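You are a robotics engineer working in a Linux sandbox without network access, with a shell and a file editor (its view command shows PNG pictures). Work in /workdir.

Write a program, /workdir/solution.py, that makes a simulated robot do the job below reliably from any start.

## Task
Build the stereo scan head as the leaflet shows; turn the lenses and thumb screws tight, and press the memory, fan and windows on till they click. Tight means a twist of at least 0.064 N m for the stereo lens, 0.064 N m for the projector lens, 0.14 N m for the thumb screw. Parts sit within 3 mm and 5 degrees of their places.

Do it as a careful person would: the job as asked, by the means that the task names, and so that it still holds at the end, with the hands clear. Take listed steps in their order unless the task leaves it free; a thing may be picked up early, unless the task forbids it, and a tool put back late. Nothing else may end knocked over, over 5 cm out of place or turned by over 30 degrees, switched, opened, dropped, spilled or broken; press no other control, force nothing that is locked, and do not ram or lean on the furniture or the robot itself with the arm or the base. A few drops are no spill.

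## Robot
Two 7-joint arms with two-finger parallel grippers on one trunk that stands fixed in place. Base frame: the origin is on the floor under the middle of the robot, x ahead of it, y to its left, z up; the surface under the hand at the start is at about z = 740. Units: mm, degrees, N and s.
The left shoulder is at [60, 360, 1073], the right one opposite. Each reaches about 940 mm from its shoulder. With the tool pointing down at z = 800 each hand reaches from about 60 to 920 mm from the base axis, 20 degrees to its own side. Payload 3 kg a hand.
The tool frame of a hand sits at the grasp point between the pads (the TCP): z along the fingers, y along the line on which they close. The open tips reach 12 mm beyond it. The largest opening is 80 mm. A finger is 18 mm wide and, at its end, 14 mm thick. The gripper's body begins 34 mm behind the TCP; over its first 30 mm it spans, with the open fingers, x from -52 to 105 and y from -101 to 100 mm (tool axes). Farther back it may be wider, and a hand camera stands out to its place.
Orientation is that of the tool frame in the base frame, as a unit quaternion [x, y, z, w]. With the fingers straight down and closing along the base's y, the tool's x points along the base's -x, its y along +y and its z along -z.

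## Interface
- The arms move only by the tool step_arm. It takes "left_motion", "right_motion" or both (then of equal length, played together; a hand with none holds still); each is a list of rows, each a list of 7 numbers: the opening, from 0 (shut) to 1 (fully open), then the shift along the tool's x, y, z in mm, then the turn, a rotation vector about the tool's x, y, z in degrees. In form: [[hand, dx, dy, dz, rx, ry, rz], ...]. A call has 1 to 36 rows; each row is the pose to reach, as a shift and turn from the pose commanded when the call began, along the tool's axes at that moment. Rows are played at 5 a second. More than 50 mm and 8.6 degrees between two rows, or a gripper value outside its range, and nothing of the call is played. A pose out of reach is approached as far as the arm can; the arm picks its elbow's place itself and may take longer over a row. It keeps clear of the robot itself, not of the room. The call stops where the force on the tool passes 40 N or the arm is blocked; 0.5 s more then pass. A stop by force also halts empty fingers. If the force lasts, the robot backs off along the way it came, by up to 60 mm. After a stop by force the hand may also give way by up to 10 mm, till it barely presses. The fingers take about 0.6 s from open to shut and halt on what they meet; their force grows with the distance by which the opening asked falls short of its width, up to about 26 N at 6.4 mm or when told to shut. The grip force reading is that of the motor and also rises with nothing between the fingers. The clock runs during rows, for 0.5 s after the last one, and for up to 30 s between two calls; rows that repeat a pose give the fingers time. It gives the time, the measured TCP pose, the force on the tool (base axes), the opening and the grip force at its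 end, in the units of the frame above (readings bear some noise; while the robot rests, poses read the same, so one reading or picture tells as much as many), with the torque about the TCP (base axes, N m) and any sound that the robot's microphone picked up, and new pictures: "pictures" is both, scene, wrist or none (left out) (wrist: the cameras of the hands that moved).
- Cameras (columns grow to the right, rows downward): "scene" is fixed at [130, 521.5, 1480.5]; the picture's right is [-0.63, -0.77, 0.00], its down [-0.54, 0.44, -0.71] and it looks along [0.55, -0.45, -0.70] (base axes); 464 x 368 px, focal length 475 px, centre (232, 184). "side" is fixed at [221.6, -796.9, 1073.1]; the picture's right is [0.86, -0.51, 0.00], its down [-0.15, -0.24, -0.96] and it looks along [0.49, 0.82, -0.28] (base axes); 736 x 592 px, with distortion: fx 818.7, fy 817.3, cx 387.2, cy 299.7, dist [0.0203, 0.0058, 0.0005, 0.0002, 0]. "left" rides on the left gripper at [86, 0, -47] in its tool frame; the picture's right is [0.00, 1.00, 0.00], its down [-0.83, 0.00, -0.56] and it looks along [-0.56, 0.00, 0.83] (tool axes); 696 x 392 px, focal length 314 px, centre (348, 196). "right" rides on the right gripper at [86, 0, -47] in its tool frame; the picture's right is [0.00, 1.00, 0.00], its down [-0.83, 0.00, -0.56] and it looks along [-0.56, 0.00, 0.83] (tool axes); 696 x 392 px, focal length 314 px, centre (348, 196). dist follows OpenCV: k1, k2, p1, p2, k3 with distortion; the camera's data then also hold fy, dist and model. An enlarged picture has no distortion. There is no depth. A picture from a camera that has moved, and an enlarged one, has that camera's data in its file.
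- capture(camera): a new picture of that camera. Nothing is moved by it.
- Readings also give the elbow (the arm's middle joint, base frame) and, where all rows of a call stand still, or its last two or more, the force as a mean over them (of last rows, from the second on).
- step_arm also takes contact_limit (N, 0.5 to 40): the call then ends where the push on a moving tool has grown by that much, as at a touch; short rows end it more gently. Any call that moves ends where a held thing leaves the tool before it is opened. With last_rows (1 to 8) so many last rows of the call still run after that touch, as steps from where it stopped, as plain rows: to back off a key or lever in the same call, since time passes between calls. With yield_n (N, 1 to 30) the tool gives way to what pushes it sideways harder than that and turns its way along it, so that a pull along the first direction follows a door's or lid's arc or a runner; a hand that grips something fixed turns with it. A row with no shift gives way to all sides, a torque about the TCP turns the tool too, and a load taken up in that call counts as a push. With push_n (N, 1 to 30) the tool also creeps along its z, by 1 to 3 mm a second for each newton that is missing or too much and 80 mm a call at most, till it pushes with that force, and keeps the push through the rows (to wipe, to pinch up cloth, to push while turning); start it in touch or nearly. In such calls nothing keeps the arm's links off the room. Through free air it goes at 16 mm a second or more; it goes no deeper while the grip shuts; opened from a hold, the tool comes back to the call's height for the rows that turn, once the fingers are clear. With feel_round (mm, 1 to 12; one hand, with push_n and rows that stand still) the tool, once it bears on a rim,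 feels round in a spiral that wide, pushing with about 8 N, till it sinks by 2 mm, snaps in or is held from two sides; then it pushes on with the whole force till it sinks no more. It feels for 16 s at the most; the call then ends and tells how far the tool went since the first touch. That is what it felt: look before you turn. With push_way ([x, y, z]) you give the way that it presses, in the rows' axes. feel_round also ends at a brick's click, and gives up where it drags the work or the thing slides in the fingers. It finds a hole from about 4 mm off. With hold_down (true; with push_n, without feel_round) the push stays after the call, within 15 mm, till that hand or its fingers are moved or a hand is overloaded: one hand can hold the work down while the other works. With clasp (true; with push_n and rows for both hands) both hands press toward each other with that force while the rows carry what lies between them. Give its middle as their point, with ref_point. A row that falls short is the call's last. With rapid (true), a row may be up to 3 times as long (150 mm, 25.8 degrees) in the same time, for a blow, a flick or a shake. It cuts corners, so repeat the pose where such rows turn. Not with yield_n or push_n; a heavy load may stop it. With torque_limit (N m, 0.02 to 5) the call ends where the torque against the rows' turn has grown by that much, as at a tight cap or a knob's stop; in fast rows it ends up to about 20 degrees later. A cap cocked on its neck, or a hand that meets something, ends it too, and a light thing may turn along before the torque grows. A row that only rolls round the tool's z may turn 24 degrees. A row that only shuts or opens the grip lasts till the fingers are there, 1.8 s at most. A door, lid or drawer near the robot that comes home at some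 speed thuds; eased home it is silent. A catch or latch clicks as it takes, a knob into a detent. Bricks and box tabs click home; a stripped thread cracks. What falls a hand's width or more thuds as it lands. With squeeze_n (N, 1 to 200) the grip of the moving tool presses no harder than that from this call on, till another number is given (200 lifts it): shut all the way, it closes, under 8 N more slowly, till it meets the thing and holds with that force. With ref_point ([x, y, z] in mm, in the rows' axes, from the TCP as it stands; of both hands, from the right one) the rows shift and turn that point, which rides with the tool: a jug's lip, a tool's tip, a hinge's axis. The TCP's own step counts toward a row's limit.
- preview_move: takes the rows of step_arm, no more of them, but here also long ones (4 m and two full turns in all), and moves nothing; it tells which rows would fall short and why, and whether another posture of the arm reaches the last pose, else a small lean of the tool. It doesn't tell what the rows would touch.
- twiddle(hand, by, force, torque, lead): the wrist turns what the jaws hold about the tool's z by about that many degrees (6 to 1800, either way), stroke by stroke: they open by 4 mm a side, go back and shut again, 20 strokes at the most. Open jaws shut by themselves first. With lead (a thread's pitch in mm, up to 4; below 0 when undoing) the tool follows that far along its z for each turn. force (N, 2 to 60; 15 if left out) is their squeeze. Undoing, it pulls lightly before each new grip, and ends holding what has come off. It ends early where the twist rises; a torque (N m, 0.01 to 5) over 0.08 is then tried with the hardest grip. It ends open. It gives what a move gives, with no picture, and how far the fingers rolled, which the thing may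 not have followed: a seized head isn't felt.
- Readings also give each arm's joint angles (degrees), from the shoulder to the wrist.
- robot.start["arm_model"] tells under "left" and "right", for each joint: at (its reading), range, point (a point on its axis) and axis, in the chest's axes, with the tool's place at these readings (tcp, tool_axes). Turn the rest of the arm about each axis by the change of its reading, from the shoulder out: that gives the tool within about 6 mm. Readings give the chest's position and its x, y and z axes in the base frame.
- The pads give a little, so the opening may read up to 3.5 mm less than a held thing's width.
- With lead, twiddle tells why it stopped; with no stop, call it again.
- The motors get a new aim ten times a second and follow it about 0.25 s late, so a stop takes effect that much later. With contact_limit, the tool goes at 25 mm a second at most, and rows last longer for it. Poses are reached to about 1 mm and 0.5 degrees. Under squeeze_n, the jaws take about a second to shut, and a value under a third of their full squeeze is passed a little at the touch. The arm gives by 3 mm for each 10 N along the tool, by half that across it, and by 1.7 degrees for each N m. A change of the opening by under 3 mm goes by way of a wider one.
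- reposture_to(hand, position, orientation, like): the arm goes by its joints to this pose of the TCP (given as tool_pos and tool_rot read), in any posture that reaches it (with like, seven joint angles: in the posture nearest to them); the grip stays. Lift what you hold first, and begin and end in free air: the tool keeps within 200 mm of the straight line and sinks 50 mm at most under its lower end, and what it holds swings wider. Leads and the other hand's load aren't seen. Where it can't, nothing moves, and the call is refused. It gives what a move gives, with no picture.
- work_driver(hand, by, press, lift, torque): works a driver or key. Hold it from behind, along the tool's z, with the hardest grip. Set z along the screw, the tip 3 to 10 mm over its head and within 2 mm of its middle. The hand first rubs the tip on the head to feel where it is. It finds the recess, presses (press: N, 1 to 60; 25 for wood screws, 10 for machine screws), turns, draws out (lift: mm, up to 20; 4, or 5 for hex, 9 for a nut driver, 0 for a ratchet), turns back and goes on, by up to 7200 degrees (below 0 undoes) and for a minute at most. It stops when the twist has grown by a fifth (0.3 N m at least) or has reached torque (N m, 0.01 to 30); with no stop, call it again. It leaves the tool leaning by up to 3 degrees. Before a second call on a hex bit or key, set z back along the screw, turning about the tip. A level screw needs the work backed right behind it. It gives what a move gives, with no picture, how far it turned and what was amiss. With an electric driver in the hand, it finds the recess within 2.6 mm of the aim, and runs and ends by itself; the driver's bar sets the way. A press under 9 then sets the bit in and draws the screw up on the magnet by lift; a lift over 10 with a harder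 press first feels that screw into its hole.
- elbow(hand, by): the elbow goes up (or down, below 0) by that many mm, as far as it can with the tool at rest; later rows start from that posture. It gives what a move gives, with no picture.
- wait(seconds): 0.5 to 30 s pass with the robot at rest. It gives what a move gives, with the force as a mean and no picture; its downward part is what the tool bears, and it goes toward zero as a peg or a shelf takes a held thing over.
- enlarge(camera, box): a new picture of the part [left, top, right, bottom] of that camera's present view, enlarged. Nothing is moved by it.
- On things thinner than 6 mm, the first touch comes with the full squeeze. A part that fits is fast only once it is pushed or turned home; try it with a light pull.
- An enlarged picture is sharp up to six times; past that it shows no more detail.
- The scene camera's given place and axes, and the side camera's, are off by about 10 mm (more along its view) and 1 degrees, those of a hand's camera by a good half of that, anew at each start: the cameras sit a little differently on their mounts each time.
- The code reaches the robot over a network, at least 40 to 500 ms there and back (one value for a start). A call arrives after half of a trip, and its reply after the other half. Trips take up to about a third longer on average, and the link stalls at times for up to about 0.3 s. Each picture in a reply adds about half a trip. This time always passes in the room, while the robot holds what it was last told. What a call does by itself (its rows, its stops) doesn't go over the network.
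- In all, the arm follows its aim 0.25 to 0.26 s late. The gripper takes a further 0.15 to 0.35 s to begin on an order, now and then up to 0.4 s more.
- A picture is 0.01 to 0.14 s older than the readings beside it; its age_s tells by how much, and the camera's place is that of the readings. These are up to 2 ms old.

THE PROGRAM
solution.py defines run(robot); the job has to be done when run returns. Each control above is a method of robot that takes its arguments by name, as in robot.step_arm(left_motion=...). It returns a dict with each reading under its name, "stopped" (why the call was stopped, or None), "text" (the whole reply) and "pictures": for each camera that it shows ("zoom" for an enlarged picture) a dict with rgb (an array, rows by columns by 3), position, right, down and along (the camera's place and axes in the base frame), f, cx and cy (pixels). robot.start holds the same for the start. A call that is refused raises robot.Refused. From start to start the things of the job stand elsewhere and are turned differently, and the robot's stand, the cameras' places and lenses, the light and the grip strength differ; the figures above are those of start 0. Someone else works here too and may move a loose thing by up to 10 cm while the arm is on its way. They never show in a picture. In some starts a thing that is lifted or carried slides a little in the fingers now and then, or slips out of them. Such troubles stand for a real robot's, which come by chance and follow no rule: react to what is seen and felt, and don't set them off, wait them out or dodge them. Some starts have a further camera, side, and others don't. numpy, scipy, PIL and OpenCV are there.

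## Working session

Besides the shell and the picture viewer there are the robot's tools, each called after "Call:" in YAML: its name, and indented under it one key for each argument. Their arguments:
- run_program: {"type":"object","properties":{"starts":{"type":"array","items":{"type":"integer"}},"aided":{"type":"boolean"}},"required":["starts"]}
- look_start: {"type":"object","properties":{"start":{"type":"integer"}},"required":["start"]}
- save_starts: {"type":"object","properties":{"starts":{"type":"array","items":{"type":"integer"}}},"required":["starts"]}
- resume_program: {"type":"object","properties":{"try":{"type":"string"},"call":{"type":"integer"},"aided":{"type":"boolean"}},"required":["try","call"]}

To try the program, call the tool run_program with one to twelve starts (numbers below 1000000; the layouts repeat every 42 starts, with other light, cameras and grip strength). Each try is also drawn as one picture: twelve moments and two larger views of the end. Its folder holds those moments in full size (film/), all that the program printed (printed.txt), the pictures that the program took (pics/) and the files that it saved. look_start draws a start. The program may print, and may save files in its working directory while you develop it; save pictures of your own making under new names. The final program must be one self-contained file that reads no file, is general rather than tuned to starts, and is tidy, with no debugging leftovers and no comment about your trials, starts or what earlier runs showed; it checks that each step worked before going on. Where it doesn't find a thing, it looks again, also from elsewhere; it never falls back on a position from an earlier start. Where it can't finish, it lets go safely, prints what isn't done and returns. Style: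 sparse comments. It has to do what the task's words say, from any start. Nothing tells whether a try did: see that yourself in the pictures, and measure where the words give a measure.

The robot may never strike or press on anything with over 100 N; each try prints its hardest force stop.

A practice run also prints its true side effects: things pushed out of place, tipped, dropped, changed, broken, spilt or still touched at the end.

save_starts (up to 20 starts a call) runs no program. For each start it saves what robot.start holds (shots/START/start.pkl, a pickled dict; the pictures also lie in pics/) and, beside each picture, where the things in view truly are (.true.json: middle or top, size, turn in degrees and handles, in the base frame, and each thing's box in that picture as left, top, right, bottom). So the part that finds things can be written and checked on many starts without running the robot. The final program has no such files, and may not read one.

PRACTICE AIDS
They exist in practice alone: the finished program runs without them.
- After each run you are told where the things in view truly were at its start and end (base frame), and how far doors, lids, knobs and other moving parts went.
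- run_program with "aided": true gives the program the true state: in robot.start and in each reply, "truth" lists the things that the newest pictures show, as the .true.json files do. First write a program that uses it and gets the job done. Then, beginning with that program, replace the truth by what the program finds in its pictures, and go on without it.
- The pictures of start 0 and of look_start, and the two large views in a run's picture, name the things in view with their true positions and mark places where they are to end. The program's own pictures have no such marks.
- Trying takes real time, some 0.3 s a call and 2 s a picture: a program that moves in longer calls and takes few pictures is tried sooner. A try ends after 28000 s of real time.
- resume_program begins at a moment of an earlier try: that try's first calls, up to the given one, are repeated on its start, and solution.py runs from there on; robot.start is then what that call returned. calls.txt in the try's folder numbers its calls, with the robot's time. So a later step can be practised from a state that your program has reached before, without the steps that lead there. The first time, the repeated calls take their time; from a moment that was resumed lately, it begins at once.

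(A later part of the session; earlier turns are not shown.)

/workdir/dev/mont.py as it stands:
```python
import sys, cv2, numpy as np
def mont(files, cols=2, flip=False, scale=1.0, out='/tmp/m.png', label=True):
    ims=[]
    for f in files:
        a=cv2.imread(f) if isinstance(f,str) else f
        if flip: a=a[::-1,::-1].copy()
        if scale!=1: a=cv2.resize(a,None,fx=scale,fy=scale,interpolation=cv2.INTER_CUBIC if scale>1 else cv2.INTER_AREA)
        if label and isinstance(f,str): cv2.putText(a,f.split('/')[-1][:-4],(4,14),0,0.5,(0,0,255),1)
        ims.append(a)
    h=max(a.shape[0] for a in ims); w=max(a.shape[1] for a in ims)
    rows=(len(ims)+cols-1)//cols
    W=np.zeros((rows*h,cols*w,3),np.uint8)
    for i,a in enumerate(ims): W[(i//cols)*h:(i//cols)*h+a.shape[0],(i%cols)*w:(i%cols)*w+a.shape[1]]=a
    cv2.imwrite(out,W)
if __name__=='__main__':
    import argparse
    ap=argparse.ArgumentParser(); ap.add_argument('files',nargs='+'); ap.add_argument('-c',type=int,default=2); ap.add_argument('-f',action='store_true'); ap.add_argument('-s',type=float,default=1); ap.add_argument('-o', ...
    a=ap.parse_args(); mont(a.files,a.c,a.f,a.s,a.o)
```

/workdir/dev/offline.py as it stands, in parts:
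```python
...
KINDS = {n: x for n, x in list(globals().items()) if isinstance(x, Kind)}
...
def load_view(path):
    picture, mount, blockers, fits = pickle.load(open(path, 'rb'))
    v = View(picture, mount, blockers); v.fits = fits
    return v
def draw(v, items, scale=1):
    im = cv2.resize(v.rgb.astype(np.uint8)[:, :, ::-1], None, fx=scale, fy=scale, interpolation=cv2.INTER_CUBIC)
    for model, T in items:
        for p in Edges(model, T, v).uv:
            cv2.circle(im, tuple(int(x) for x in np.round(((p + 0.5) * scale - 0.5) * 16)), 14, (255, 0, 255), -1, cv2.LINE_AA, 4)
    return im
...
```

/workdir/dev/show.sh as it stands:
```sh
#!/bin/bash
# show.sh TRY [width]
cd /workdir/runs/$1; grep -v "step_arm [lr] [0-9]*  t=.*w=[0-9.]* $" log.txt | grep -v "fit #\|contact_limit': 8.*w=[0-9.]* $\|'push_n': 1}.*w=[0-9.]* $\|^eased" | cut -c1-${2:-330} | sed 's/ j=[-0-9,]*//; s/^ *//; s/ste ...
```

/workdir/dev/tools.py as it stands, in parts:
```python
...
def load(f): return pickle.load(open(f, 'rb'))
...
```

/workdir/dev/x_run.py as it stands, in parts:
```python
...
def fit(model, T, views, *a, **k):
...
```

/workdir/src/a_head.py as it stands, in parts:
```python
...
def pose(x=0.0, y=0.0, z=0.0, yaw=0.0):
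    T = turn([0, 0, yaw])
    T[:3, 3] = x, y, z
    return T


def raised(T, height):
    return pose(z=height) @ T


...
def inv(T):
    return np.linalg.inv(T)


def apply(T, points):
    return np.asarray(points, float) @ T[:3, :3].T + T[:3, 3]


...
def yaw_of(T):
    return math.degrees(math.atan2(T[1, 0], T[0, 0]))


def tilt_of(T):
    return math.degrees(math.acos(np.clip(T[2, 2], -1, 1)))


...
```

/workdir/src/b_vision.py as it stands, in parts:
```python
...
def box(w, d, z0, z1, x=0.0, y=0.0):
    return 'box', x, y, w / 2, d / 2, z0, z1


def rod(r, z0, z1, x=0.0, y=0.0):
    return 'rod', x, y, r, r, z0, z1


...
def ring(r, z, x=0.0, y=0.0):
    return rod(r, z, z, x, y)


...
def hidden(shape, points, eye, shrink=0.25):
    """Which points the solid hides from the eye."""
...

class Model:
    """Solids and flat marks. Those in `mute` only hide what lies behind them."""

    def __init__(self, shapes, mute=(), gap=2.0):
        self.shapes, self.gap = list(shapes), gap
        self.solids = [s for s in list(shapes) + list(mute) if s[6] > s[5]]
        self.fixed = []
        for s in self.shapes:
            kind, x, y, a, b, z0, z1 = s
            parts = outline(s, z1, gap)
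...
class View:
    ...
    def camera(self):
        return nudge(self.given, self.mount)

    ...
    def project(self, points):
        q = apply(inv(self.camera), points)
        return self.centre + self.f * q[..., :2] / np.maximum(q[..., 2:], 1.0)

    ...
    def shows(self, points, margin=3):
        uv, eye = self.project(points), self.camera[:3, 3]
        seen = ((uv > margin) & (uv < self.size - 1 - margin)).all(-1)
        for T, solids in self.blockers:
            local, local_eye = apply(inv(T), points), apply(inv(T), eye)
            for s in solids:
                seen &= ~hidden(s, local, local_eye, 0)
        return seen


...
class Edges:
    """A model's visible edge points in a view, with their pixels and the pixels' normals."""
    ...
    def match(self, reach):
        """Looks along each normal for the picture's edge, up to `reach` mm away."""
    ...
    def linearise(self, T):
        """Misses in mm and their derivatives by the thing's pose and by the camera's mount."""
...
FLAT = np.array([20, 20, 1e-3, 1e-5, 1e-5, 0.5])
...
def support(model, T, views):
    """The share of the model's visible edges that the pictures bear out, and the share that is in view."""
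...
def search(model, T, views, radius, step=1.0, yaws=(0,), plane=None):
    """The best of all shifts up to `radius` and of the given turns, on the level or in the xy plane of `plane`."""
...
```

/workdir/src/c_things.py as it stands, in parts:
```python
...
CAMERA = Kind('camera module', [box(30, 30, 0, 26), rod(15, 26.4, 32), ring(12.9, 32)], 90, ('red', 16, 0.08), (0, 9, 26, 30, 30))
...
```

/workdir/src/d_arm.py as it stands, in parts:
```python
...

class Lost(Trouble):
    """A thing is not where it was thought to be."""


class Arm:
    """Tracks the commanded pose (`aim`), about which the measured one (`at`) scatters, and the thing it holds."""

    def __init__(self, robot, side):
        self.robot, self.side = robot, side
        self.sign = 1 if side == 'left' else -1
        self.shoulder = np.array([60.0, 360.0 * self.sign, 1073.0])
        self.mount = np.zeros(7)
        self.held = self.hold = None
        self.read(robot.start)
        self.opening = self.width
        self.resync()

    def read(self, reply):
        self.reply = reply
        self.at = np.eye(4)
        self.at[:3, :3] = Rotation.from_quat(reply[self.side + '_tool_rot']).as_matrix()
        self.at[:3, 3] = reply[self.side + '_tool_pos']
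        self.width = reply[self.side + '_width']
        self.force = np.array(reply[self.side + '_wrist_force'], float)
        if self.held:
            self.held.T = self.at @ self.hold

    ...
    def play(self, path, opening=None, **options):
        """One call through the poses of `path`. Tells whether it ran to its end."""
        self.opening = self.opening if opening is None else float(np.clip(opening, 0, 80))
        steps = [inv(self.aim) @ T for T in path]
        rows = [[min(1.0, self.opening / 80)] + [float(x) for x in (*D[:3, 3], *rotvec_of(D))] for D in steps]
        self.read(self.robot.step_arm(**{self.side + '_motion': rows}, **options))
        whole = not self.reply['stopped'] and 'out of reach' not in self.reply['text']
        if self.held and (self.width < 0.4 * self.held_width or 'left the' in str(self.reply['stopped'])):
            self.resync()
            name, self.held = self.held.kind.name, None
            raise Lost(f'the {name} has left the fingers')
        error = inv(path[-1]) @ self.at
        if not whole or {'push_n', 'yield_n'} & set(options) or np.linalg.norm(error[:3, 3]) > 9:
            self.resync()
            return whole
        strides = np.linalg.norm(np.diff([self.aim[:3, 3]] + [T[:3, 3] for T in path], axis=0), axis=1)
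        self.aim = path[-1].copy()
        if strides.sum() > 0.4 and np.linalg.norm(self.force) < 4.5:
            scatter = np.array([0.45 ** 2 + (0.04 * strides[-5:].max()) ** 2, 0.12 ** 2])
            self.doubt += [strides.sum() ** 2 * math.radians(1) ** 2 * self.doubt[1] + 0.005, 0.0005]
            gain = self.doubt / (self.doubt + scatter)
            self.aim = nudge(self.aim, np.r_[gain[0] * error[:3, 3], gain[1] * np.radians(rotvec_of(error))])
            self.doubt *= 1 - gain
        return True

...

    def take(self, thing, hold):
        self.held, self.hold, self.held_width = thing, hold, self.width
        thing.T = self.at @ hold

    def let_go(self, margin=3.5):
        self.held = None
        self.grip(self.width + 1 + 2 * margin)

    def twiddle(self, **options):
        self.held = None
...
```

View /tmp/m.png

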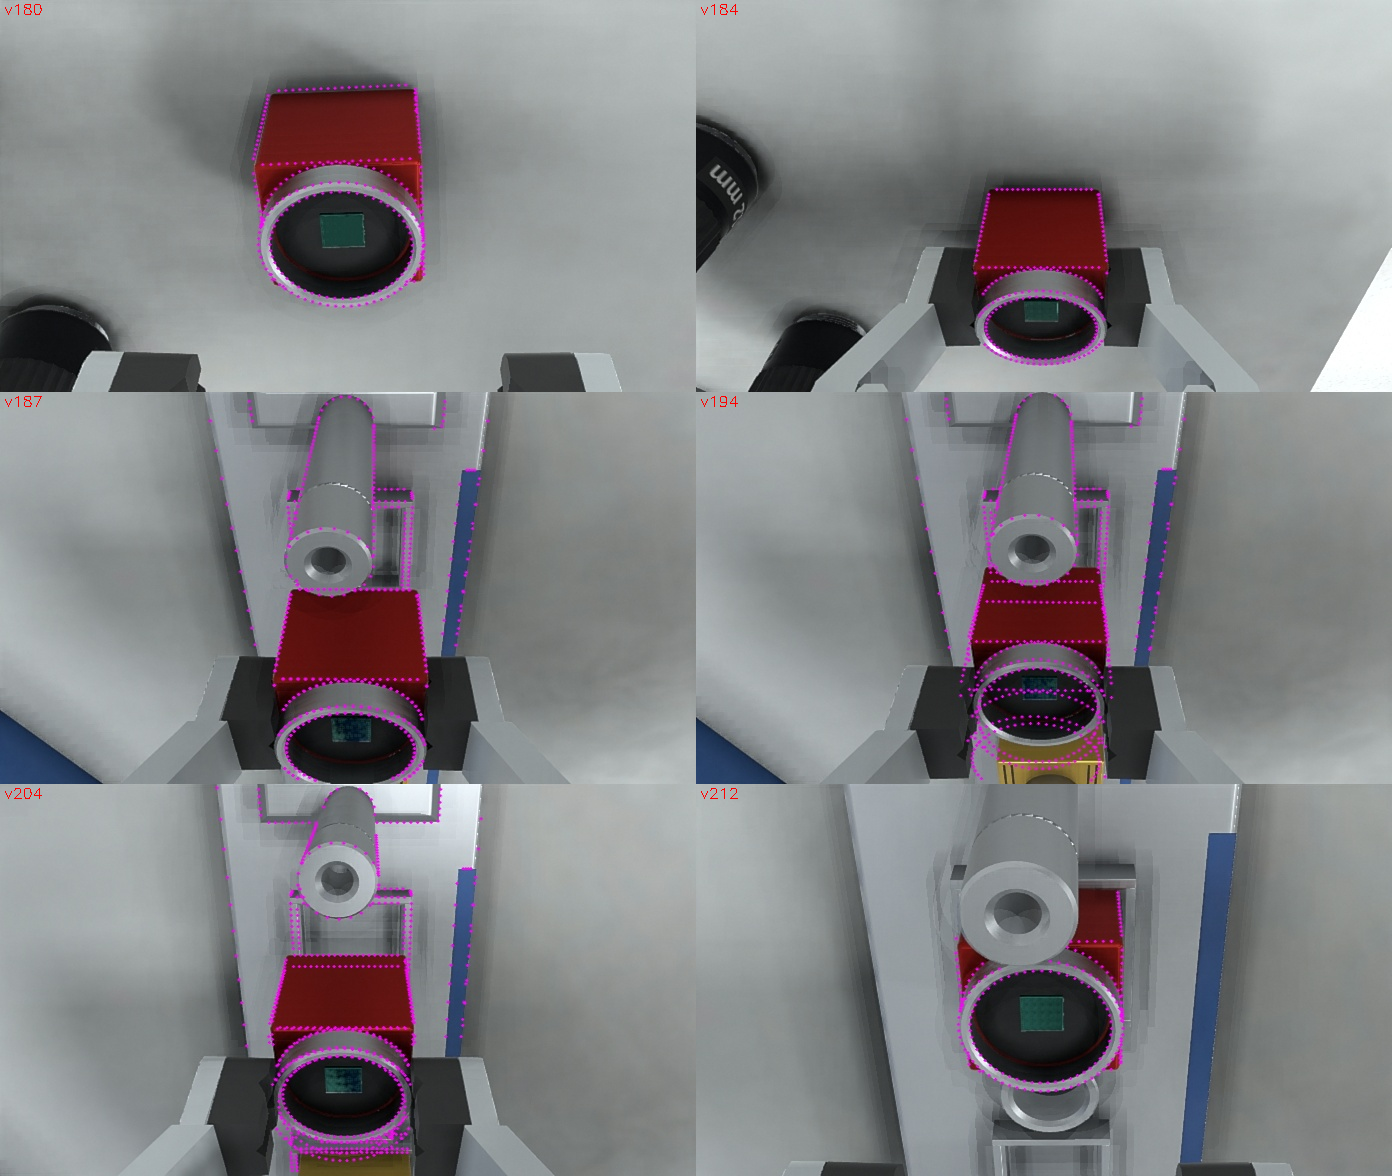

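```bash
cd /workdir && dev/show.sh 024_start2 260 | grep -A42 "checkpoint fan" | grep -v "^in hand"; echo ======; dev/show.sh 024_start7 260 | grep -A16 "checkpoint right camera"; echo ======; dev/show.sh 024_start9 200 | grep -A18 "checkpoint board" | grep -v "^in hand"
```

```text
== checkpoint fan call 123
projector pattern projector final right 1.69 [ 0. -0. 25.] (array([0., 0., 0.]), 180.0) 7
slide 1.64 [-0.74 0.11 0.29] [ 0.51 3.19 -0.21]
#133 r 6 {'contact_limit': 6} t=286 p=[691. -38. 791.4] F=[ 0.1 0.2 -1.9] w=41.4 
#139 r 16 {'push_n': 4, 'yield_n': 1.5} t=297 p=[690.5 -38.8 784.3] F=[-0.2 -0.3 1.5] w=41.4 
level [0.42 0.01 2.75] [ 0.16 -0.21 0.02]
#140 r 6 {'push_n': 7, 'yield_n': 1.5} t=299 p=[690.6 -38.7 784.1] F=[ 0. -0.1 5.2] w=41.4 
level [0.3 0.16 2.55] [ 0.32 -0.2 0.02]
#141 r 4 {'push_n': 6, 'feel_round': 2} t=303 p=[689.9 -39.4 784.3] F=[0.4 0.1 1.2] w=41.4 the right tool went since the first touch: [-0.7, -0.6, 0.1] | stopped in row 4 (right hand): it sank and bears again, or is held fr
level [ 1. -0.37 2.75] [0.4 0.05 0.42]
slide 2.84 [1.59 0.08 1.31] [-0.17 -2.99 0.24]
#145 r 6 {'contact_limit': 6} t=309 p=[690.2 -37.4 792.3] F=[-0.6 -0.5 -1.4] w=41.4 
#147 r 16 {'push_n': 4, 'yield_n': 1.5} t=314 p=[690. -38. 783.4] F=[ 0.5 -0.1 4.2] w=41.4 
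level [ 1. -0.26 0.53] [ 0.25 -0.13 -0.06]
left [-0.08 -0.14] 0.37 0.84
== checkpoint projector call 151
left camera camera module final right 2.02 [ 0.63 -0. 27.74] (array([0., 5., 0.]), 180.0) 7
slide 0.37 [ 0.25 0.08 -0.16] [-0.18 -0.19 -0.06]
#161 r 7 {'contact_limit': 6} t=340 p=[715.6 103. 793.7] F=[ 0.7 1.1 -0.5] w=29.7 
#163 r 16 {'push_n': 4, 'yield_n': 1.5} t=345 p=[715.5 101.8 784.2] F=[ 1.6 -0.9 3.3] w=29.7 
level [0.82 0.1 0.1 ] [ 0.11 -0.02 -0.28]
left [0.58 0.06] -0.72 0.81
== checkpoint left camera call 167
right camera camera module final right 1.34 [ 0. -0. 25.] (array([0., 0., 0.]), 180.0) 7
slide 2.98 [ 2.26 -0.33 -1.2 ] [ 0.52 -1.56 -0.85]
Traceback (most recent call last):
File "solution.py", line 1335, in run
job.fit_part(step); save(job, step.name)
~~~~~~~~~~~~^^^^^^
File "solution.py", line 1246, in fit_part
self.insert(way.arm, step, yaw_of(inv(goal) @ way.goal))
~~~~~~~~~~~^^^^^^^^^^^^^^^^^^^^^^^^^^^^^^^^^^^^^^^^^^^^^
File "solution.py", line 1192, in insert
place = self.sight(arm, step, spin)
File "solution.py", line 1154, in sight
raise Trouble(f'the {base.kind.name} is not where it was')
======
== checkpoint right camera call 172
slide stripe slide final right 7.64 [ 0.39 -0.68 20.24] (array([4.33, 2.5 , 0. ]), 119.99999999999999) 7
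LOST the stripe slide is not where it was
seek stripe slide 0.72 [ 769.77 -293.4 740. ] -90.00
slide stripe slide final right 7.61 [ 0.39 -0.68 20.24] (array([4.33, 2.5 , 0. ]), 119.99999999999999) 7
LOST the stripe slide is not where it was
seek stripe slide 0.72 [ 769.4 -293.42 740. ] -90.00
slide stripe slide final right 7.63 [ 0.39 -0.68 20.24] (array([4.33, 2.5 , 0. ]), 119.99999999999999) 7
LOST the stripe slide is not where it was
seek stripe slide 0.72 [ 769.77 -293.29 740. ] -90.00
slide stripe slide final right 7.62 [ 0.39 -0.68 20.24] (array([4.33, 2.5 , 0. ]), 119.99999999999999) 7
LOST the stripe slide is not where it was
seek stripe slide 0.70 [ 769.86 -293.36 740. ] -90.00
slide stripe slide final right 7.61 [ 0.39 -0.68 20.24] (array([4.33, 2.5 , 0. ]), 119.99999999999999) 7
LOST the stripe slide is not where it was
seek stripe slide 0.72 [ 769.5 -293.26 740. ] -90.00
slide stripe slide final right 7.64 [ 0.39 -0.68 20.24] (array([4.33, 2.5 , 0. ]), 119.99999999999999) 7
======
== checkpoint board call 73
heat sink heat sink final right 3.49 [ 0. -0. 25.5] (array([0., 0., 0.]), 180.0) 7
slide 3.64 [ 0.66 -0.22 -1.91] [-0.04 3.63 0.01]
#83 r 7 {'contact_limit': 6} t=185 p=[696.5 93.8 803. ] F=[-0.2 1. -1.2] w=27.4 
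#89 r 16 {'push_n': 4, 'yield_n': 1.5} t=197 p=[696.5 93. 800.4] F=[ 0.7 -0.3 3.1] w=27.4 
level [0.12 0.22 8.86] [ 0.25 0.25 -0.08]
#90 r 6 {'push_n': 7, 'yield_n': 1.5} t=199 p=[696.6 93. 800.4] F=[-0.4 -0.6 5.4] w=27.4 
level [0.13 0.25 8.86] [ 0.09 0.26 -0.08]
#91 r 4 {'push_n': 6, 'feel_round': 2} t=202 p=[696.2 91.9 794.2] F=[0.3 0.1 0.8] w=27.4 the right tool went since the first touch: [-0.5, -1.2, -6.1] | stopped in 
level [ 1.76 -0.28 2.69] [-0.04 -1.12 -0.07]
slide 0.20 [-0.09 -0.03 0.06] [0.22 0.1 0.09]
#95 r 7 {'contact_limit': 6} t=208 p=[694.5 94.7 802.7] F=[ 0.4 0.2 -0.9] w=27.4 
#97 r 16 {'push_n': 4, 'yield_n': 1.5} t=213 p=[696.2 94.2 800.4] F=[-0.1 -0.2 2.9] w=27.4 
level [0.08 0.16 8.86] [ 0.25 0.09 -0.05]
#98 r 6 {'push_n': 7, 'yield_n': 1.5} t=215 p=[696.4 94.5 800.3] F=[-0.3 -0.7 5.8] w=27.4 
level [-0.24 0.41 8.76] [ 0.33 0.17 -0.05]
```

```bash
cd /workdir/runs/024_start2 && ls v17*.jpg v18*.jpg v16[7-9].jpg; grep -A30 "checkpoint left camera" log.txt | cut -c1-220 | head -24;  cd ../024_start7; ls v17*.jpg v18*.jpg; cd ../024_start9; ls v07[4-9].jpg v08*.jpg; cd ..; python3 ../dev/mont.py 024_start2/v169.jpg 024_start2/v17[0-9].jpg $(ls 024_start7/v17[3-9].jpg | head -2) $(ls 024_start9/v07[7-9].jpg 024_start9/v08*.jpg | head -2) -c 2
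```

```text
v167.jpg
v169.jpg
v173.jpg
v176.jpg
== checkpoint left camera call 167
right camera camera module final right 1.34 [ 0. -0. 25.] (array([0., 0., 0.]), 180.0) 7
   #168 step_arm r 16  t=355 j=25,18,-20,143,17,21,-123 p=[ 526.6 -342.1  810.2] F=[ 0.3  1.  -0.3] w=44.6 
      fit #169 ['CAMERA'] moved [ 0.41 -0.46 -0.  ] [-0.    0.    2.22] support 0.73 1.00
   #170 step_arm r 10 {'contact_limit': 8} t=359 j=21,26,-14,140,24,16,-124 p=[ 528.  -341.6  765.1] F=[1.  0.1 0.6] w=44.6 
   #171 step_arm r 4  t=360 j=20,26,-14,140,24,16,-124 p=[ 529.4 -342.3  764.8] F=[-0.3 -0.3 -1.2] w=44.6 
   #172 step_arm r 3  t=362 j=20,26,-14,140,24,16,-124 p=[ 529.3 -342.3  764.5] F=[-1.1  0.6  0. ] w=29.9 
      fit #173 ['CAMERA'] moved [-0.3   0.21 -1.75] [ 0.19 -7.    0.53] support 0.79 0.38
   in hand [0.79]
   #174 step_arm r 7  t=364 j=23,22,-17,141,20,19,-121 p=[ 529.1 -341.9  789.3] F=[ 0.2  0.2 -0.1] w=28.8 
   #175 step_arm r 14  t=367 j=39,39,-21,104,20,41,-73 p=[ 671.3 -143.3  823. ] F=[-0.2 -0.3 -0.7] w=28.0 
      fit #176 ['CAMERA'] moved [1.68 0.55 1.02] [0.63 1.56 0.78] support 0.39 0.38
      fit #176 ['CAMERA'] moved [-0.32  0.35 -2.54] [ 0.35 -3.14  0.73] support 0.49 0.58
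   in hand [0.39 0.39]
   slide 2.98 [ 2.26 -0.33 -1.2 ] [ 0.52 -1.56 -0.85]
      fit #176 ['CHASSIS'] moved [ 0.39 -0.21  0.  ] [-0.  0.  0.] support 0.21 0.20
Traceback (most recent call last):
  File "solution.py", line 1335, in run
    job.fit_part(step); save(job, step.name)
    ~~~~~~~~~~~~^^^^^^
  File "solution.py", line 1246, in fit_part
    self.insert(way.arm, step, yaw_of(inv(goal) @ way.goal))
    ~~~~~~~~~~~^^^^^^^^^^^^^^^^^^^^^^^^^^^^^^^^^^^^^^^^^^^^^
  File "solution.py", line 1192, in insert
v172.jpg
v178.jpg
v184.jpg
v075.jpg
v079.jpg
v082.jpgls: cannot access 'v18*.jpg': No such file or directory
```

View /tmp/m.png

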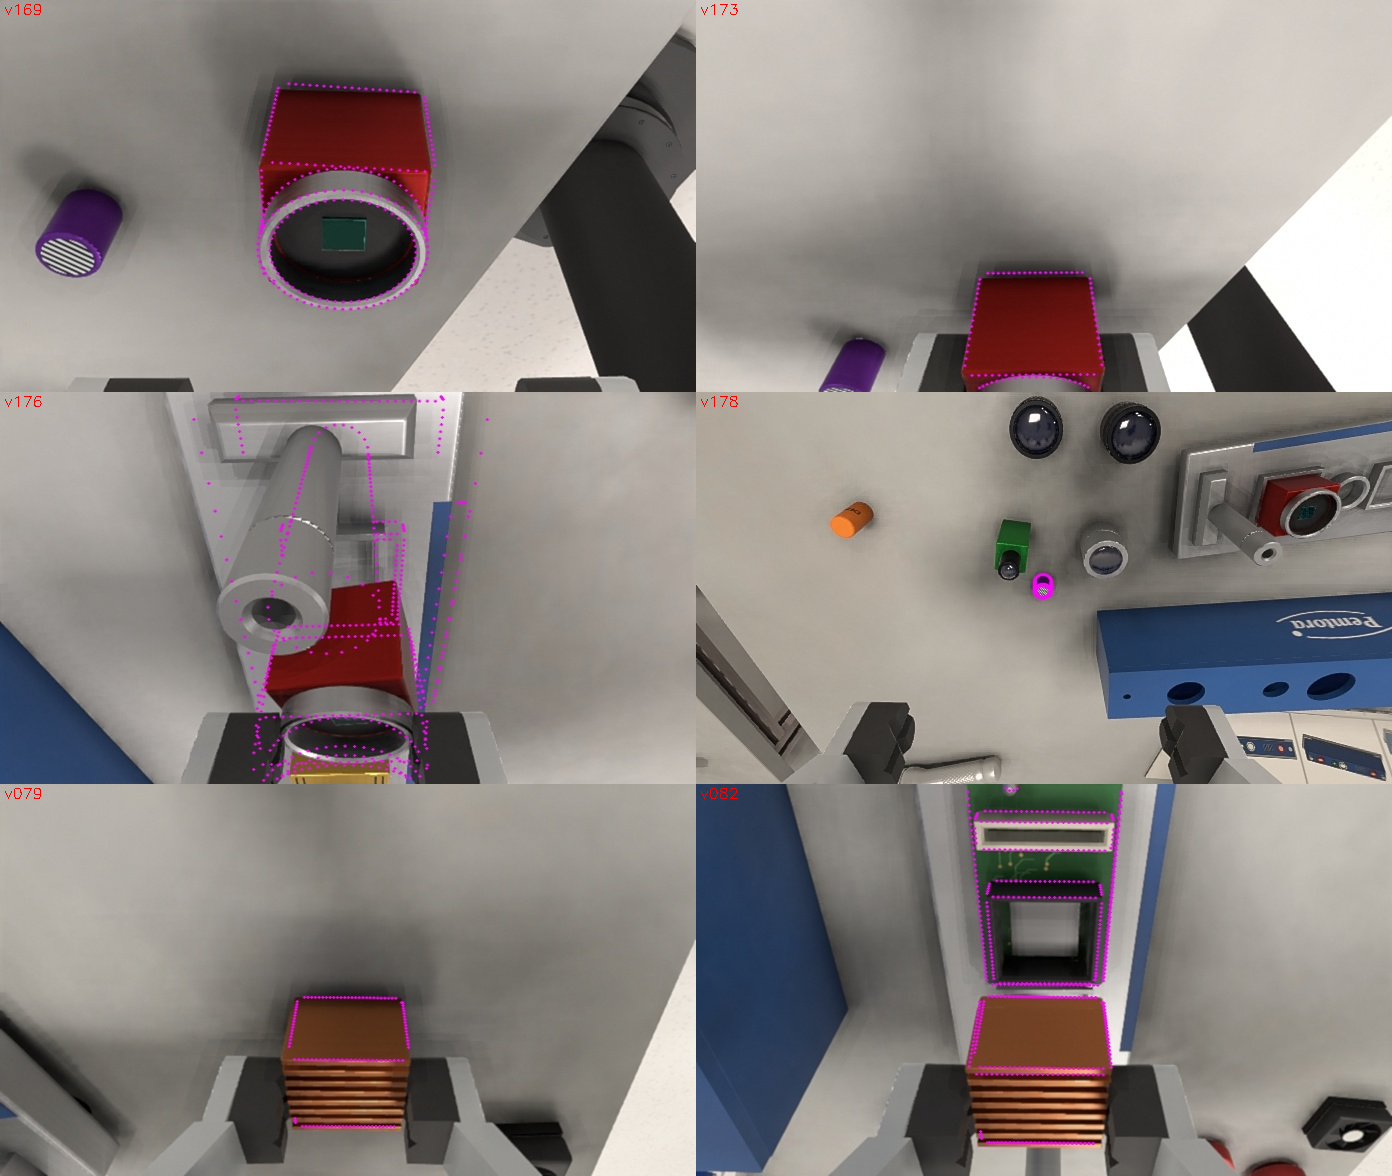

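```bash
cd /workdir
cat > dev/t_sag.py <<'EOF'
exec(open('/workdir/dev/offline.py').read())
import re
def sag(model, T, view):
    drops = np.arange(0, 22, 0.7)
    scores = np.array([support(model, raised(T, -d), [view])[0] for d in drops])
    k = (scores - 0.08 * (drops > 1.5)).argmax()
    F = fit(model, raised(T, -drops[k]), [view], np.array([.05, .05, 3, 1e-4, 1e-4, 1e-4]), reaches=(1.0, 0.7))
    return T[2, 3] - F[2, 3], support(model, F, [view])[0], scores[drops > 3].max()
for k in range(10):
    d = '/workdir/runs/024_start%d/' % k
    L = open(d + 'log.txt').read().split('\n')
    out = []
    for i, l in enumerate(L):
        if l.startswith('   in hand'):
            n = int(re.search(r'fit #(\d+)', L[i - 1]).group(1))
            v = load_view(d + 'v%03d.pkl' % n)
            at = v.blockers[0][0]
            name, T0, T1 = v.fits[0]
            kind = KINDS[name[0]]
            if len(l.split('[')[1].split()) == 1:
                seen = inv(at) @ T1; s0 = support(kind.model, T1, [v])[0]
            else:
                v.blockers = [b for b in v.blockers if b[1] is not None and not (len(b[1]) == len(kind.solids) and b[1] == kind.solids and np.linalg.norm(b[0][:3, 3] - T0[:3, 3]) < 20)]
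                s, sc, alt = sag(kind.model, at @ seen, v)
                out.append('%s#%d %.1f (%.2f>%.2f/%.2f)' % (name[0][:4], n, s, s0, sc, alt))
    print(k, '  '.join(out))
EOF
python3 dev/t_sag.py
```

```text
0 BOAR#45 0.0 (0.91>0.90/0.31)  SINK#67 -0.1 (0.84>0.74/0.60)  SINK#79 0.0 (0.84>0.73/0.66)  MEMO#109 0.0 (0.94>0.89/0.68)  FAN#134 -0.0 (0.83>0.82/0.53)  PROJ#159 0.2 (0.73>0.71/0.37)  CAME#178 -0.1 (0.88>0.83/0.39)  CAME#196 0.1 (0.88>0.89/0.47)  CAME#221 -0.0 (0.81>0.75/0.42)  SLID#245 -0.1 (0.84>0.84/0.35)  BEAM#268 -0.1 (0.73>0.76/0.47)  LENS#296 0.1 (0.84>0.84/0.42)  LENS#315 0.3 (0.84>0.79/0.57)
1 BOAR#45 0.3 (0.79>0.72/0.32)  SINK#69 -0.0 (0.92>0.90/0.62)  MEMO#90 -0.2 (0.91>0.79/0.67)  FAN#116 -0.0 (0.75>0.72/0.54)  PROJ#137 0.0 (0.84>0.85/0.39)  CAME#159 0.1 (0.88>0.88/0.46)  CAME#173 -0.1 (0.87>0.86/0.49)  CAME#207 0.2 (0.83>0.86/0.49)  SLID#232 -0.1 (0.74>0.75/0.43)  BEAM#254 -0.1 (0.74>0.81/0.48)  BEAM#265 0.4 (0.74>0.78/0.50)
2 BOAR#50 0.1 (0.89>0.80/0.32)  SINK#71 0.1 (0.95>0.90/0.59)  MEMO#91 -0.0 (0.93>0.91/0.86)  FAN#109 0.2 (0.87>0.82/0.56)  PROJ#132 -0.0 (0.75>0.74/0.45)  PROJ#144 2.0 (0.75>0.76/0.46)  CAME#160 0.0 (0.87>0.86/0.41)  CAME#176 16.6 (0.79>0.53/0.53)
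3 BOAR#45 0.2 (0.90>0.78/0.34)  SINK#66 0.1 (0.87>0.90/0.64)  MEMO#85 -0.2 (0.94>0.90/0.83)  FAN#108 0.2 (0.87>0.82/0.53)  PROJ#126 -0.1 (0.79>0.81/0.42)  CAME#150 0.2 (0.90>0.81/0.47)  CAME#169 0.0 (0.83>0.86/0.47)  SLID#190 0.0 (0.86>0.82/0.47)  BEAM#209 -0.1 (0.74>0.79/0.42)  BEAM#216 1.0 (0.74>0.75/0.49)
4 BOAR#44 -0.0 (0.86>0.76/0.29)  BOAR#60 -0.1 (0.88>0.84/0.30)  SINK#79 0.2 (0.79>0.84/0.54)  MEMO#97 -0.5 (0.92>0.89/0.65)  FAN#115 -0.2 (0.85>0.78/0.58)  PROJ#137 0.3 (0.76>0.80/0.43)  CAME#160 0.0 (0.82>0.81/0.54)  CAME#182 0.1 (0.82>0.83/0.43)  SLID#199 0.1 (0.85>0.84/0.41)  BEAM#218 0.0 (0.77>0.67/0.42)  BEAM#234 1.3 (0.77>0.68/0.51)
5 BOAR#44 -0.1 (0.87>0.74/0.28)  SINK#64 0.1 (0.86>0.77/0.57)  SINK#72 -0.1 (0.86>0.74/0.54)  SINK#81 0.1 (0.86>0.74/0.54)  MEMO#99 0.0 (0.90>0.92/0.78)  FAN#125 -0.3 (0.80>0.72/0.50)  PROJ#155 -0.3 (0.74>0.78/0.36)  CAME#171 -0.1 (0.86>0.81/0.46)  CAME#190 1.6 (0.81>0.73/0.48)  SLID#212 0.0 (0.83>0.86/0.39)  BEAM#232 0.4 (0.73>0.61/0.31)  BEAM#248 0.1 (0.67>0.84/0.44)  LENS#264 -0.2 (0.84>0.73/0.55)  LENS#292 -0.1 (0.82>0.70/0.50)  LENS#303 -0.0 (0.82>0.62/0.58)
6 BOAR#45 0.4 (0.83>0.74/0.30)  SINK#62 -0.1 (0.65>0.71/0.50)  MEMO#80 0.2 (0.88>0.80/0.64)  FAN#99 0.1 (0.80>0.77/0.52)  PROJ#118 0.0 (0.75>0.86/0.39)  CAME#143 -0.2 (0.86>0.83/0.49)  CAME#165 -0.3 (0.81>0.81/0.46)  SLID#186 0.2 (0.80>0.78/0.36)  BEAM#206 0.0 (0.81>0.69/0.44)  LENS#238 -0.0 (0.82>0.72/0.53)  LENS#246 1.7 (0.82>0.72/0.57)
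7 BOAR#46 0.3 (0.91>0.76/0.31)  SINK#65 -0.0 (0.87>0.86/0.59)  MEMO#87 0.0 (0.90>0.80/0.62)  FAN#108 0.0 (0.78>0.68/0.50)  PROJ#126 0.6 (0.83>0.82/0.45)  CAME#147 0.1 (0.84>0.84/0.48)  CAME#165 0.0 (0.85>0.86/0.48)
8 BOAR#45 -0.1 (0.88>0.87/0.29)  SINK#62 0.3 (0.80>0.81/0.61)  SINK#70 0.0 (0.80>0.80/0.56)  SINK#78 0.2 (0.80>0.76/0.57)  MEMO#97 -0.2 (0.92>0.85/0.67)  FAN#115 -0.1 (0.82>0.80/0.51)  PROJ#143 0.0 (0.74>0.82/0.37)  CAME#164 0.1 (0.82>0.82/0.51)  CAME#187 -0.1 (0.82>0.76/0.50)  CAME#194 12.8 (0.82>0.78/0.75)  CAME#204 16.5 (0.82>0.70/0.67)  SLID#223 0.1 (0.84>0.83/0.38)  BEAM#248 0.2 (0.76>0.76/0.45)  BEAM#262 0.5 (0.76>0.44/0.31)
9 BOAR#44 -0.2 (0.81>0.75/0.37)  BOAR#62 -0.0 (0.83>0.83/0.29)  SINK#82 -0.1 (0.79>0.81/0.46)  SINK#94 -0.0 (0.79>0.81/0.49)  SINK#102 -0.1 (0.79>0.81/0.50)
```

```bash
cd /workdir && cp -r src /tmp/src_v2 && python3 - <<'EOF'
import re
p='src/d_arm.py'; s=open(p).read()
s=s.replace('''class Lost(Trouble):
    """A thing is not where it was thought to be."""
''','''class Lost(Trouble):
    """A thing is not where it was thought to be."""


class Regrip(Trouble):
    """The held thing has to be set down and taken anew."""
''')
s=s.replace('''        self.held = self.hold = None
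''','''        self.held = self.hold = self.seen = self.held_width = None
        self.clicked = False
''')
s=s.replace('''        self.force = np.array(reply[self.side + '_wrist_force'], float)
''','''        self.force = np.array(reply[self.side + '_wrist_force'], float)
        self.clicked |= 'snap' in reply.get('text', '')
''')
s=s.replace('''    def take(self, thing, hold):
        self.held, self.hold, self.held_width = thing, hold, self.width
        thing.T = self.at @ hold
''','''    def take(self, thing, hold):
        self.held, self.hold, self.held_width = thing, hold, self.width
        thing.T = self.at @ hold

    def slid(self, drop):
        down = inv(self.at) @ raised(self.at, -drop)
        self.seen = down @ self.seen
        self.take(self.held, down @ self.hold)
''')
s=s.replace('''        if self.held and (self.width < 0.4 * self.held_width or 'left the' in str(self.reply['stopped'])):''',
'''        if self.held and (self.width < 0.3 * self.held_width or 'left the tool' in str(self.reply['stopped'])):''')
open(p,'w').write(s)

p='src/b_vision.py'; s=open(p).read()
s=s.replace('''class Model:
    """Solids''','''def unhidden(points, eye, blockers):
    seen = np.ones(np.shape(points)[:-1], bool)
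    for T, solids in blockers:
        local, local_eye = apply(inv(T), points), apply(inv(T), eye)
        for s in solids:
            seen &= ~hidden(s, local, local_eye, 0)
    return seen


class Model:
    """Solids''') if 'class Model:\n    """Solids' in s else s
s=s.replace('''        uv, eye = self.project(points), self.camera[:3, 3]
        seen = ((uv > margin) & (uv < self.size - 1 - margin)).all(-1)
        for T, solids in self.blockers:
            local, local_eye = apply(inv(T), points), apply(inv(T), eye)
            for s in solids:
                seen &= ~hidden(s, local, local_eye, 0)
        return seen
''','''        uv = self.project(points)
        return ((uv > margin) & (uv < self.size - 1 - margin)).all(-1) & unhidden(points, self.camera[:3, 3], self.blockers)
''')
open(p,'w').write(s)
p='src/a_head.py'; s=open(p).read()
s=s.replace('''class Model:
    """Solids''','''def unhidden(points, eye, blockers):
    seen = np.ones(len(points), bool)
    for T, solids in blockers:
        local, local_eye = apply(inv(T), points), apply(inv(T), eye)
        for s in solids:
            seen &= ~hidden(s, local, local_eye, 0)
    return seen


class Model:
    """Solids''')
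open(p,'w').write(s)
EOF
grep -n "def unhidden" src/*.py; grep -n "^class Model\|^# ---" src/*.py; python3 - <<'EOF'
import pickle
s=pickle.load(open('/workdir/shots/0/start.pkl','rb')); print(s.keys()); print(s.get('text','')[:300])
EOF
```

```text
src/b_vision.py:54:def unhidden(points, eye, blockers):
src/a_head.py:17:# ---------------------------------------------------------------- poses
src/b_vision.py:1:# ---------------------------------------------------------------- edge models
src/b_vision.py:63:class Model:
src/b_vision.py:98:# ---------------------------------------------------------------- pictures
src/b_vision.py:151:# ---------------------------------------------------------------- fitting
src/c_things.py:1:# ---------------------------------------------------------------- the kit
src/c_things.py:58:# ---------------------------------------------------------------- finding things
src/d_arm.py:1:# ---------------------------------------------------------------- arms
src/e_plan.py:1:# ---------------------------------------------------------------- planning
src/f_job.py:1:# ---------------------------------------------------------------- the job
dict_keys(['stopped', 'text', 'clock', 'left_tool_pos', 'left_tool_rot', 'left_wrist_force', 'left_wrist_torque', 'left_width', 'left_gripper_force', 'left_joint angles', 'left_elbow', 'right_tool_pos', 'right_tool_rot', 'right_wrist_force', 'right_wrist_torque', 'right_width', 'right_gripper_force', 'right_joint angles', 'right_elbow', 'chest position', 'chest axes', 'pictures', 'arm_model'])
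clock: 0.0
left_tool_pos: [496.4, 161.6, 1066.3]
left_tool_rot: [0.0, 1.0, 0.0, 0.0]
left_wrist_force: [-0.7, -0.9, -0.4]
left_wrist_torque: [0.04, 0.01, 0.01]
left_width: 80.0
left_gripper_force: 0.1
left_joint angles: [18.4, -11.3, 5.8, 132.1, 1.3, 59.2, 23.4]
left_elbow: [72.6, 345.5, 1399.0]
rig
```

```bash
cd /workdir && cat > /tmp/c.py <<'EOF'
exec(open('/workdir/dev/offline.py').read())
ims=[]
for f in ('024_start8/v180','024_start2/v169','024_start0/v171'):
    v=load_view('/workdir/runs/%s.pkl'%f); name,T0,T1=v.fits[0]
    T=pose(*T1[:3,3],yaw_of(T1)-2.3)
    T=fit(CAMERA.model,T,[v],FLAT*[1,1,1,1,1,1e-4])
    c=v.project(apply(T,[0,0,16])).astype(int)
    for items in ([],[(CAMERA.model,T)]):
        im=draw(v,items,2); ims.append(im[max(0,2*c[1]-260):2*c[1]+260,2*c[0]-220:2*c[0]+220])
mont(ims[::2]+ims[1::2],3)
EOF
python3 /tmp/c.py
```

```text
(no output)
```

View /tmp/m.png

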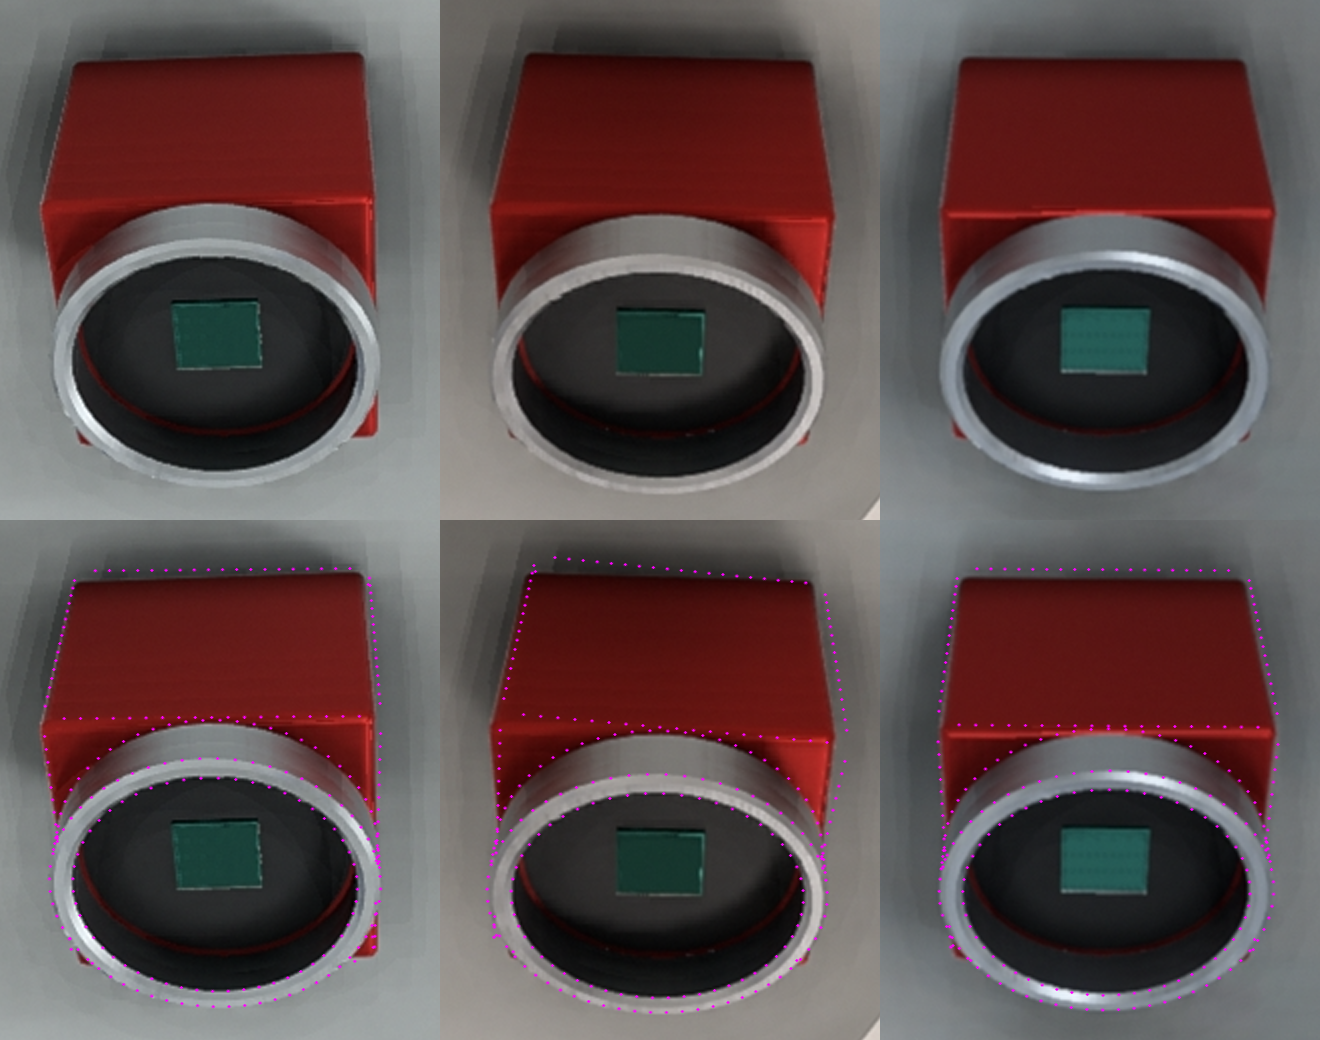

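```bash
cd /workdir && cat > dev/t_dims.py <<'EOF'
exec(open('/workdir/dev/offline.py').read())
import sys
MAKE = {
 'CAMERA': (lambda w,z0,z1,r,za,zb,ri: [box(w,w,z0,z1), rod(r,za,zb), ring(ri,zb)], [29.3,0.5,25.8,15,26.4,32,12.9]),
 'PROJECTOR': (lambda w,d,z0,z1,r,zb: [box(w,d,z0,z1), rod(r,z1,zb)], [37.3,41.3,0.5,23.8,11,30]),
 'SINK': (lambda w,d,z0,z1: [box(w,d,z0,z1)], [28,28,0,20]),
 'FAN': (lambda w,z0,z1,r,zr: [box(w,w,z0,z1), ring(r,zr)], [32.7,0,12,5,12.6]),
 'SLIDE': (lambda r,z0,z1,ri,zi: [rod(r,z0,z1), ring(ri,zi)], [7,0,14.8,5.9,15]),
 'LENS': (lambda r,z0,z1,ri: [rod(r,z0,z1), ring(ri,z1)], [14.9,3.6,34,12.2]),
 'BEAM_LENS': (lambda r,z0,z1,ri: [rod(r,z0,z1), ring(ri,z1)], [15.5,0,34,11.8]),
}
name = sys.argv[1]; make, x = MAKE[name]; x = np.array(x, float); kind = KINDS[name]
data = []
for f in sorted(glob.glob('/workdir/runs/024_start*/v*.pkl')):
    fits = pickle.load(open(f, 'rb'))[3]
    for n, T0, T1 in fits:
        if n == [name] and tilt_of(T1) < 0.01 and abs(T1[2,3]-T0[2,3]) < 0.01:
            v = load_view(f)
            if v.focal > 400 and support(kind.model, T1, [v])[0] > 0.55: data.append([v, T1])
data = data[::max(1, len(data)//24)]
def score(x, keep=False):
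    m = Model(make(*x), [s for s in kind.solids if s not in kind.model.shapes], kind.model.gap); out = []
    for d in data:
        T = fit(m, d[1], [d[0]], reaches=(1.5, 1.0, 0.7))
        e = Edges(m, T, d[0]).match(0.9); miss = e.linearise(T)[0]
        out.append((e.weight * np.exp(-(miss / 0.4) ** 2)).mean())
        if keep: d[1] = T
    return np.mean(out)
best = score(x, True); print(name, len(data), 'start', best, flush=True)
for step in (0.4, 0.2):
    for i in range(len(x)):
        for sgn in (1, -1):
            while True:
                y = x.copy(); y[i] += sgn * step; s = score(y)
                if s > best + 0.001: best, x = s, y
                else: break
    score(x, True)
print(name, best, x)
EOF
(for n in CAMERA SINK SLIDE BEAM_LENS; do python3 dev/t_dims.py $n; done) > /tmp/a.txt 2>&1 & (for n in PROJECTOR FAN LENS; do python3 dev/t_dims.py $n; done) > /tmp/b.txt 2>&1; wait; cat /tmp/a.txt /tmp/b.txt
```

```text
CAMERA 42 start 0.7629001654745018
CAMERA 0.8255732443209046 [29.3  0.9 26.8 15.  26.6 31.6 12.9]
SINK 23 start 0.7752625122053355
SINK 0.8301586772271946 [28.  27.8  1.2 20. ]
SLIDE 22 start 0.6809879393626631
SLIDE 0.8323565064275315 [ 7.   1.2 14.8  5.5 15.2]
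BEAM_LENS 13 start 0.7024949957408242
BEAM_LENS 0.7186017265481103 [15.5  0.8 34.  11.8]
PROJECTOR 33 start 0.7706861698194992
PROJECTOR 0.8117425900197687 [37.3 41.3  0.9 24.2 11.  30. ]
FAN 18 start 0.7688457860580649
FAN 0.8102720513495255 [32.5 -0.2 12.   5.2 12.4]
LENS 4 start 0.6755811233695936
LENS 0.7394796450051414 [14.9  3.6 32.8 12.2]
```

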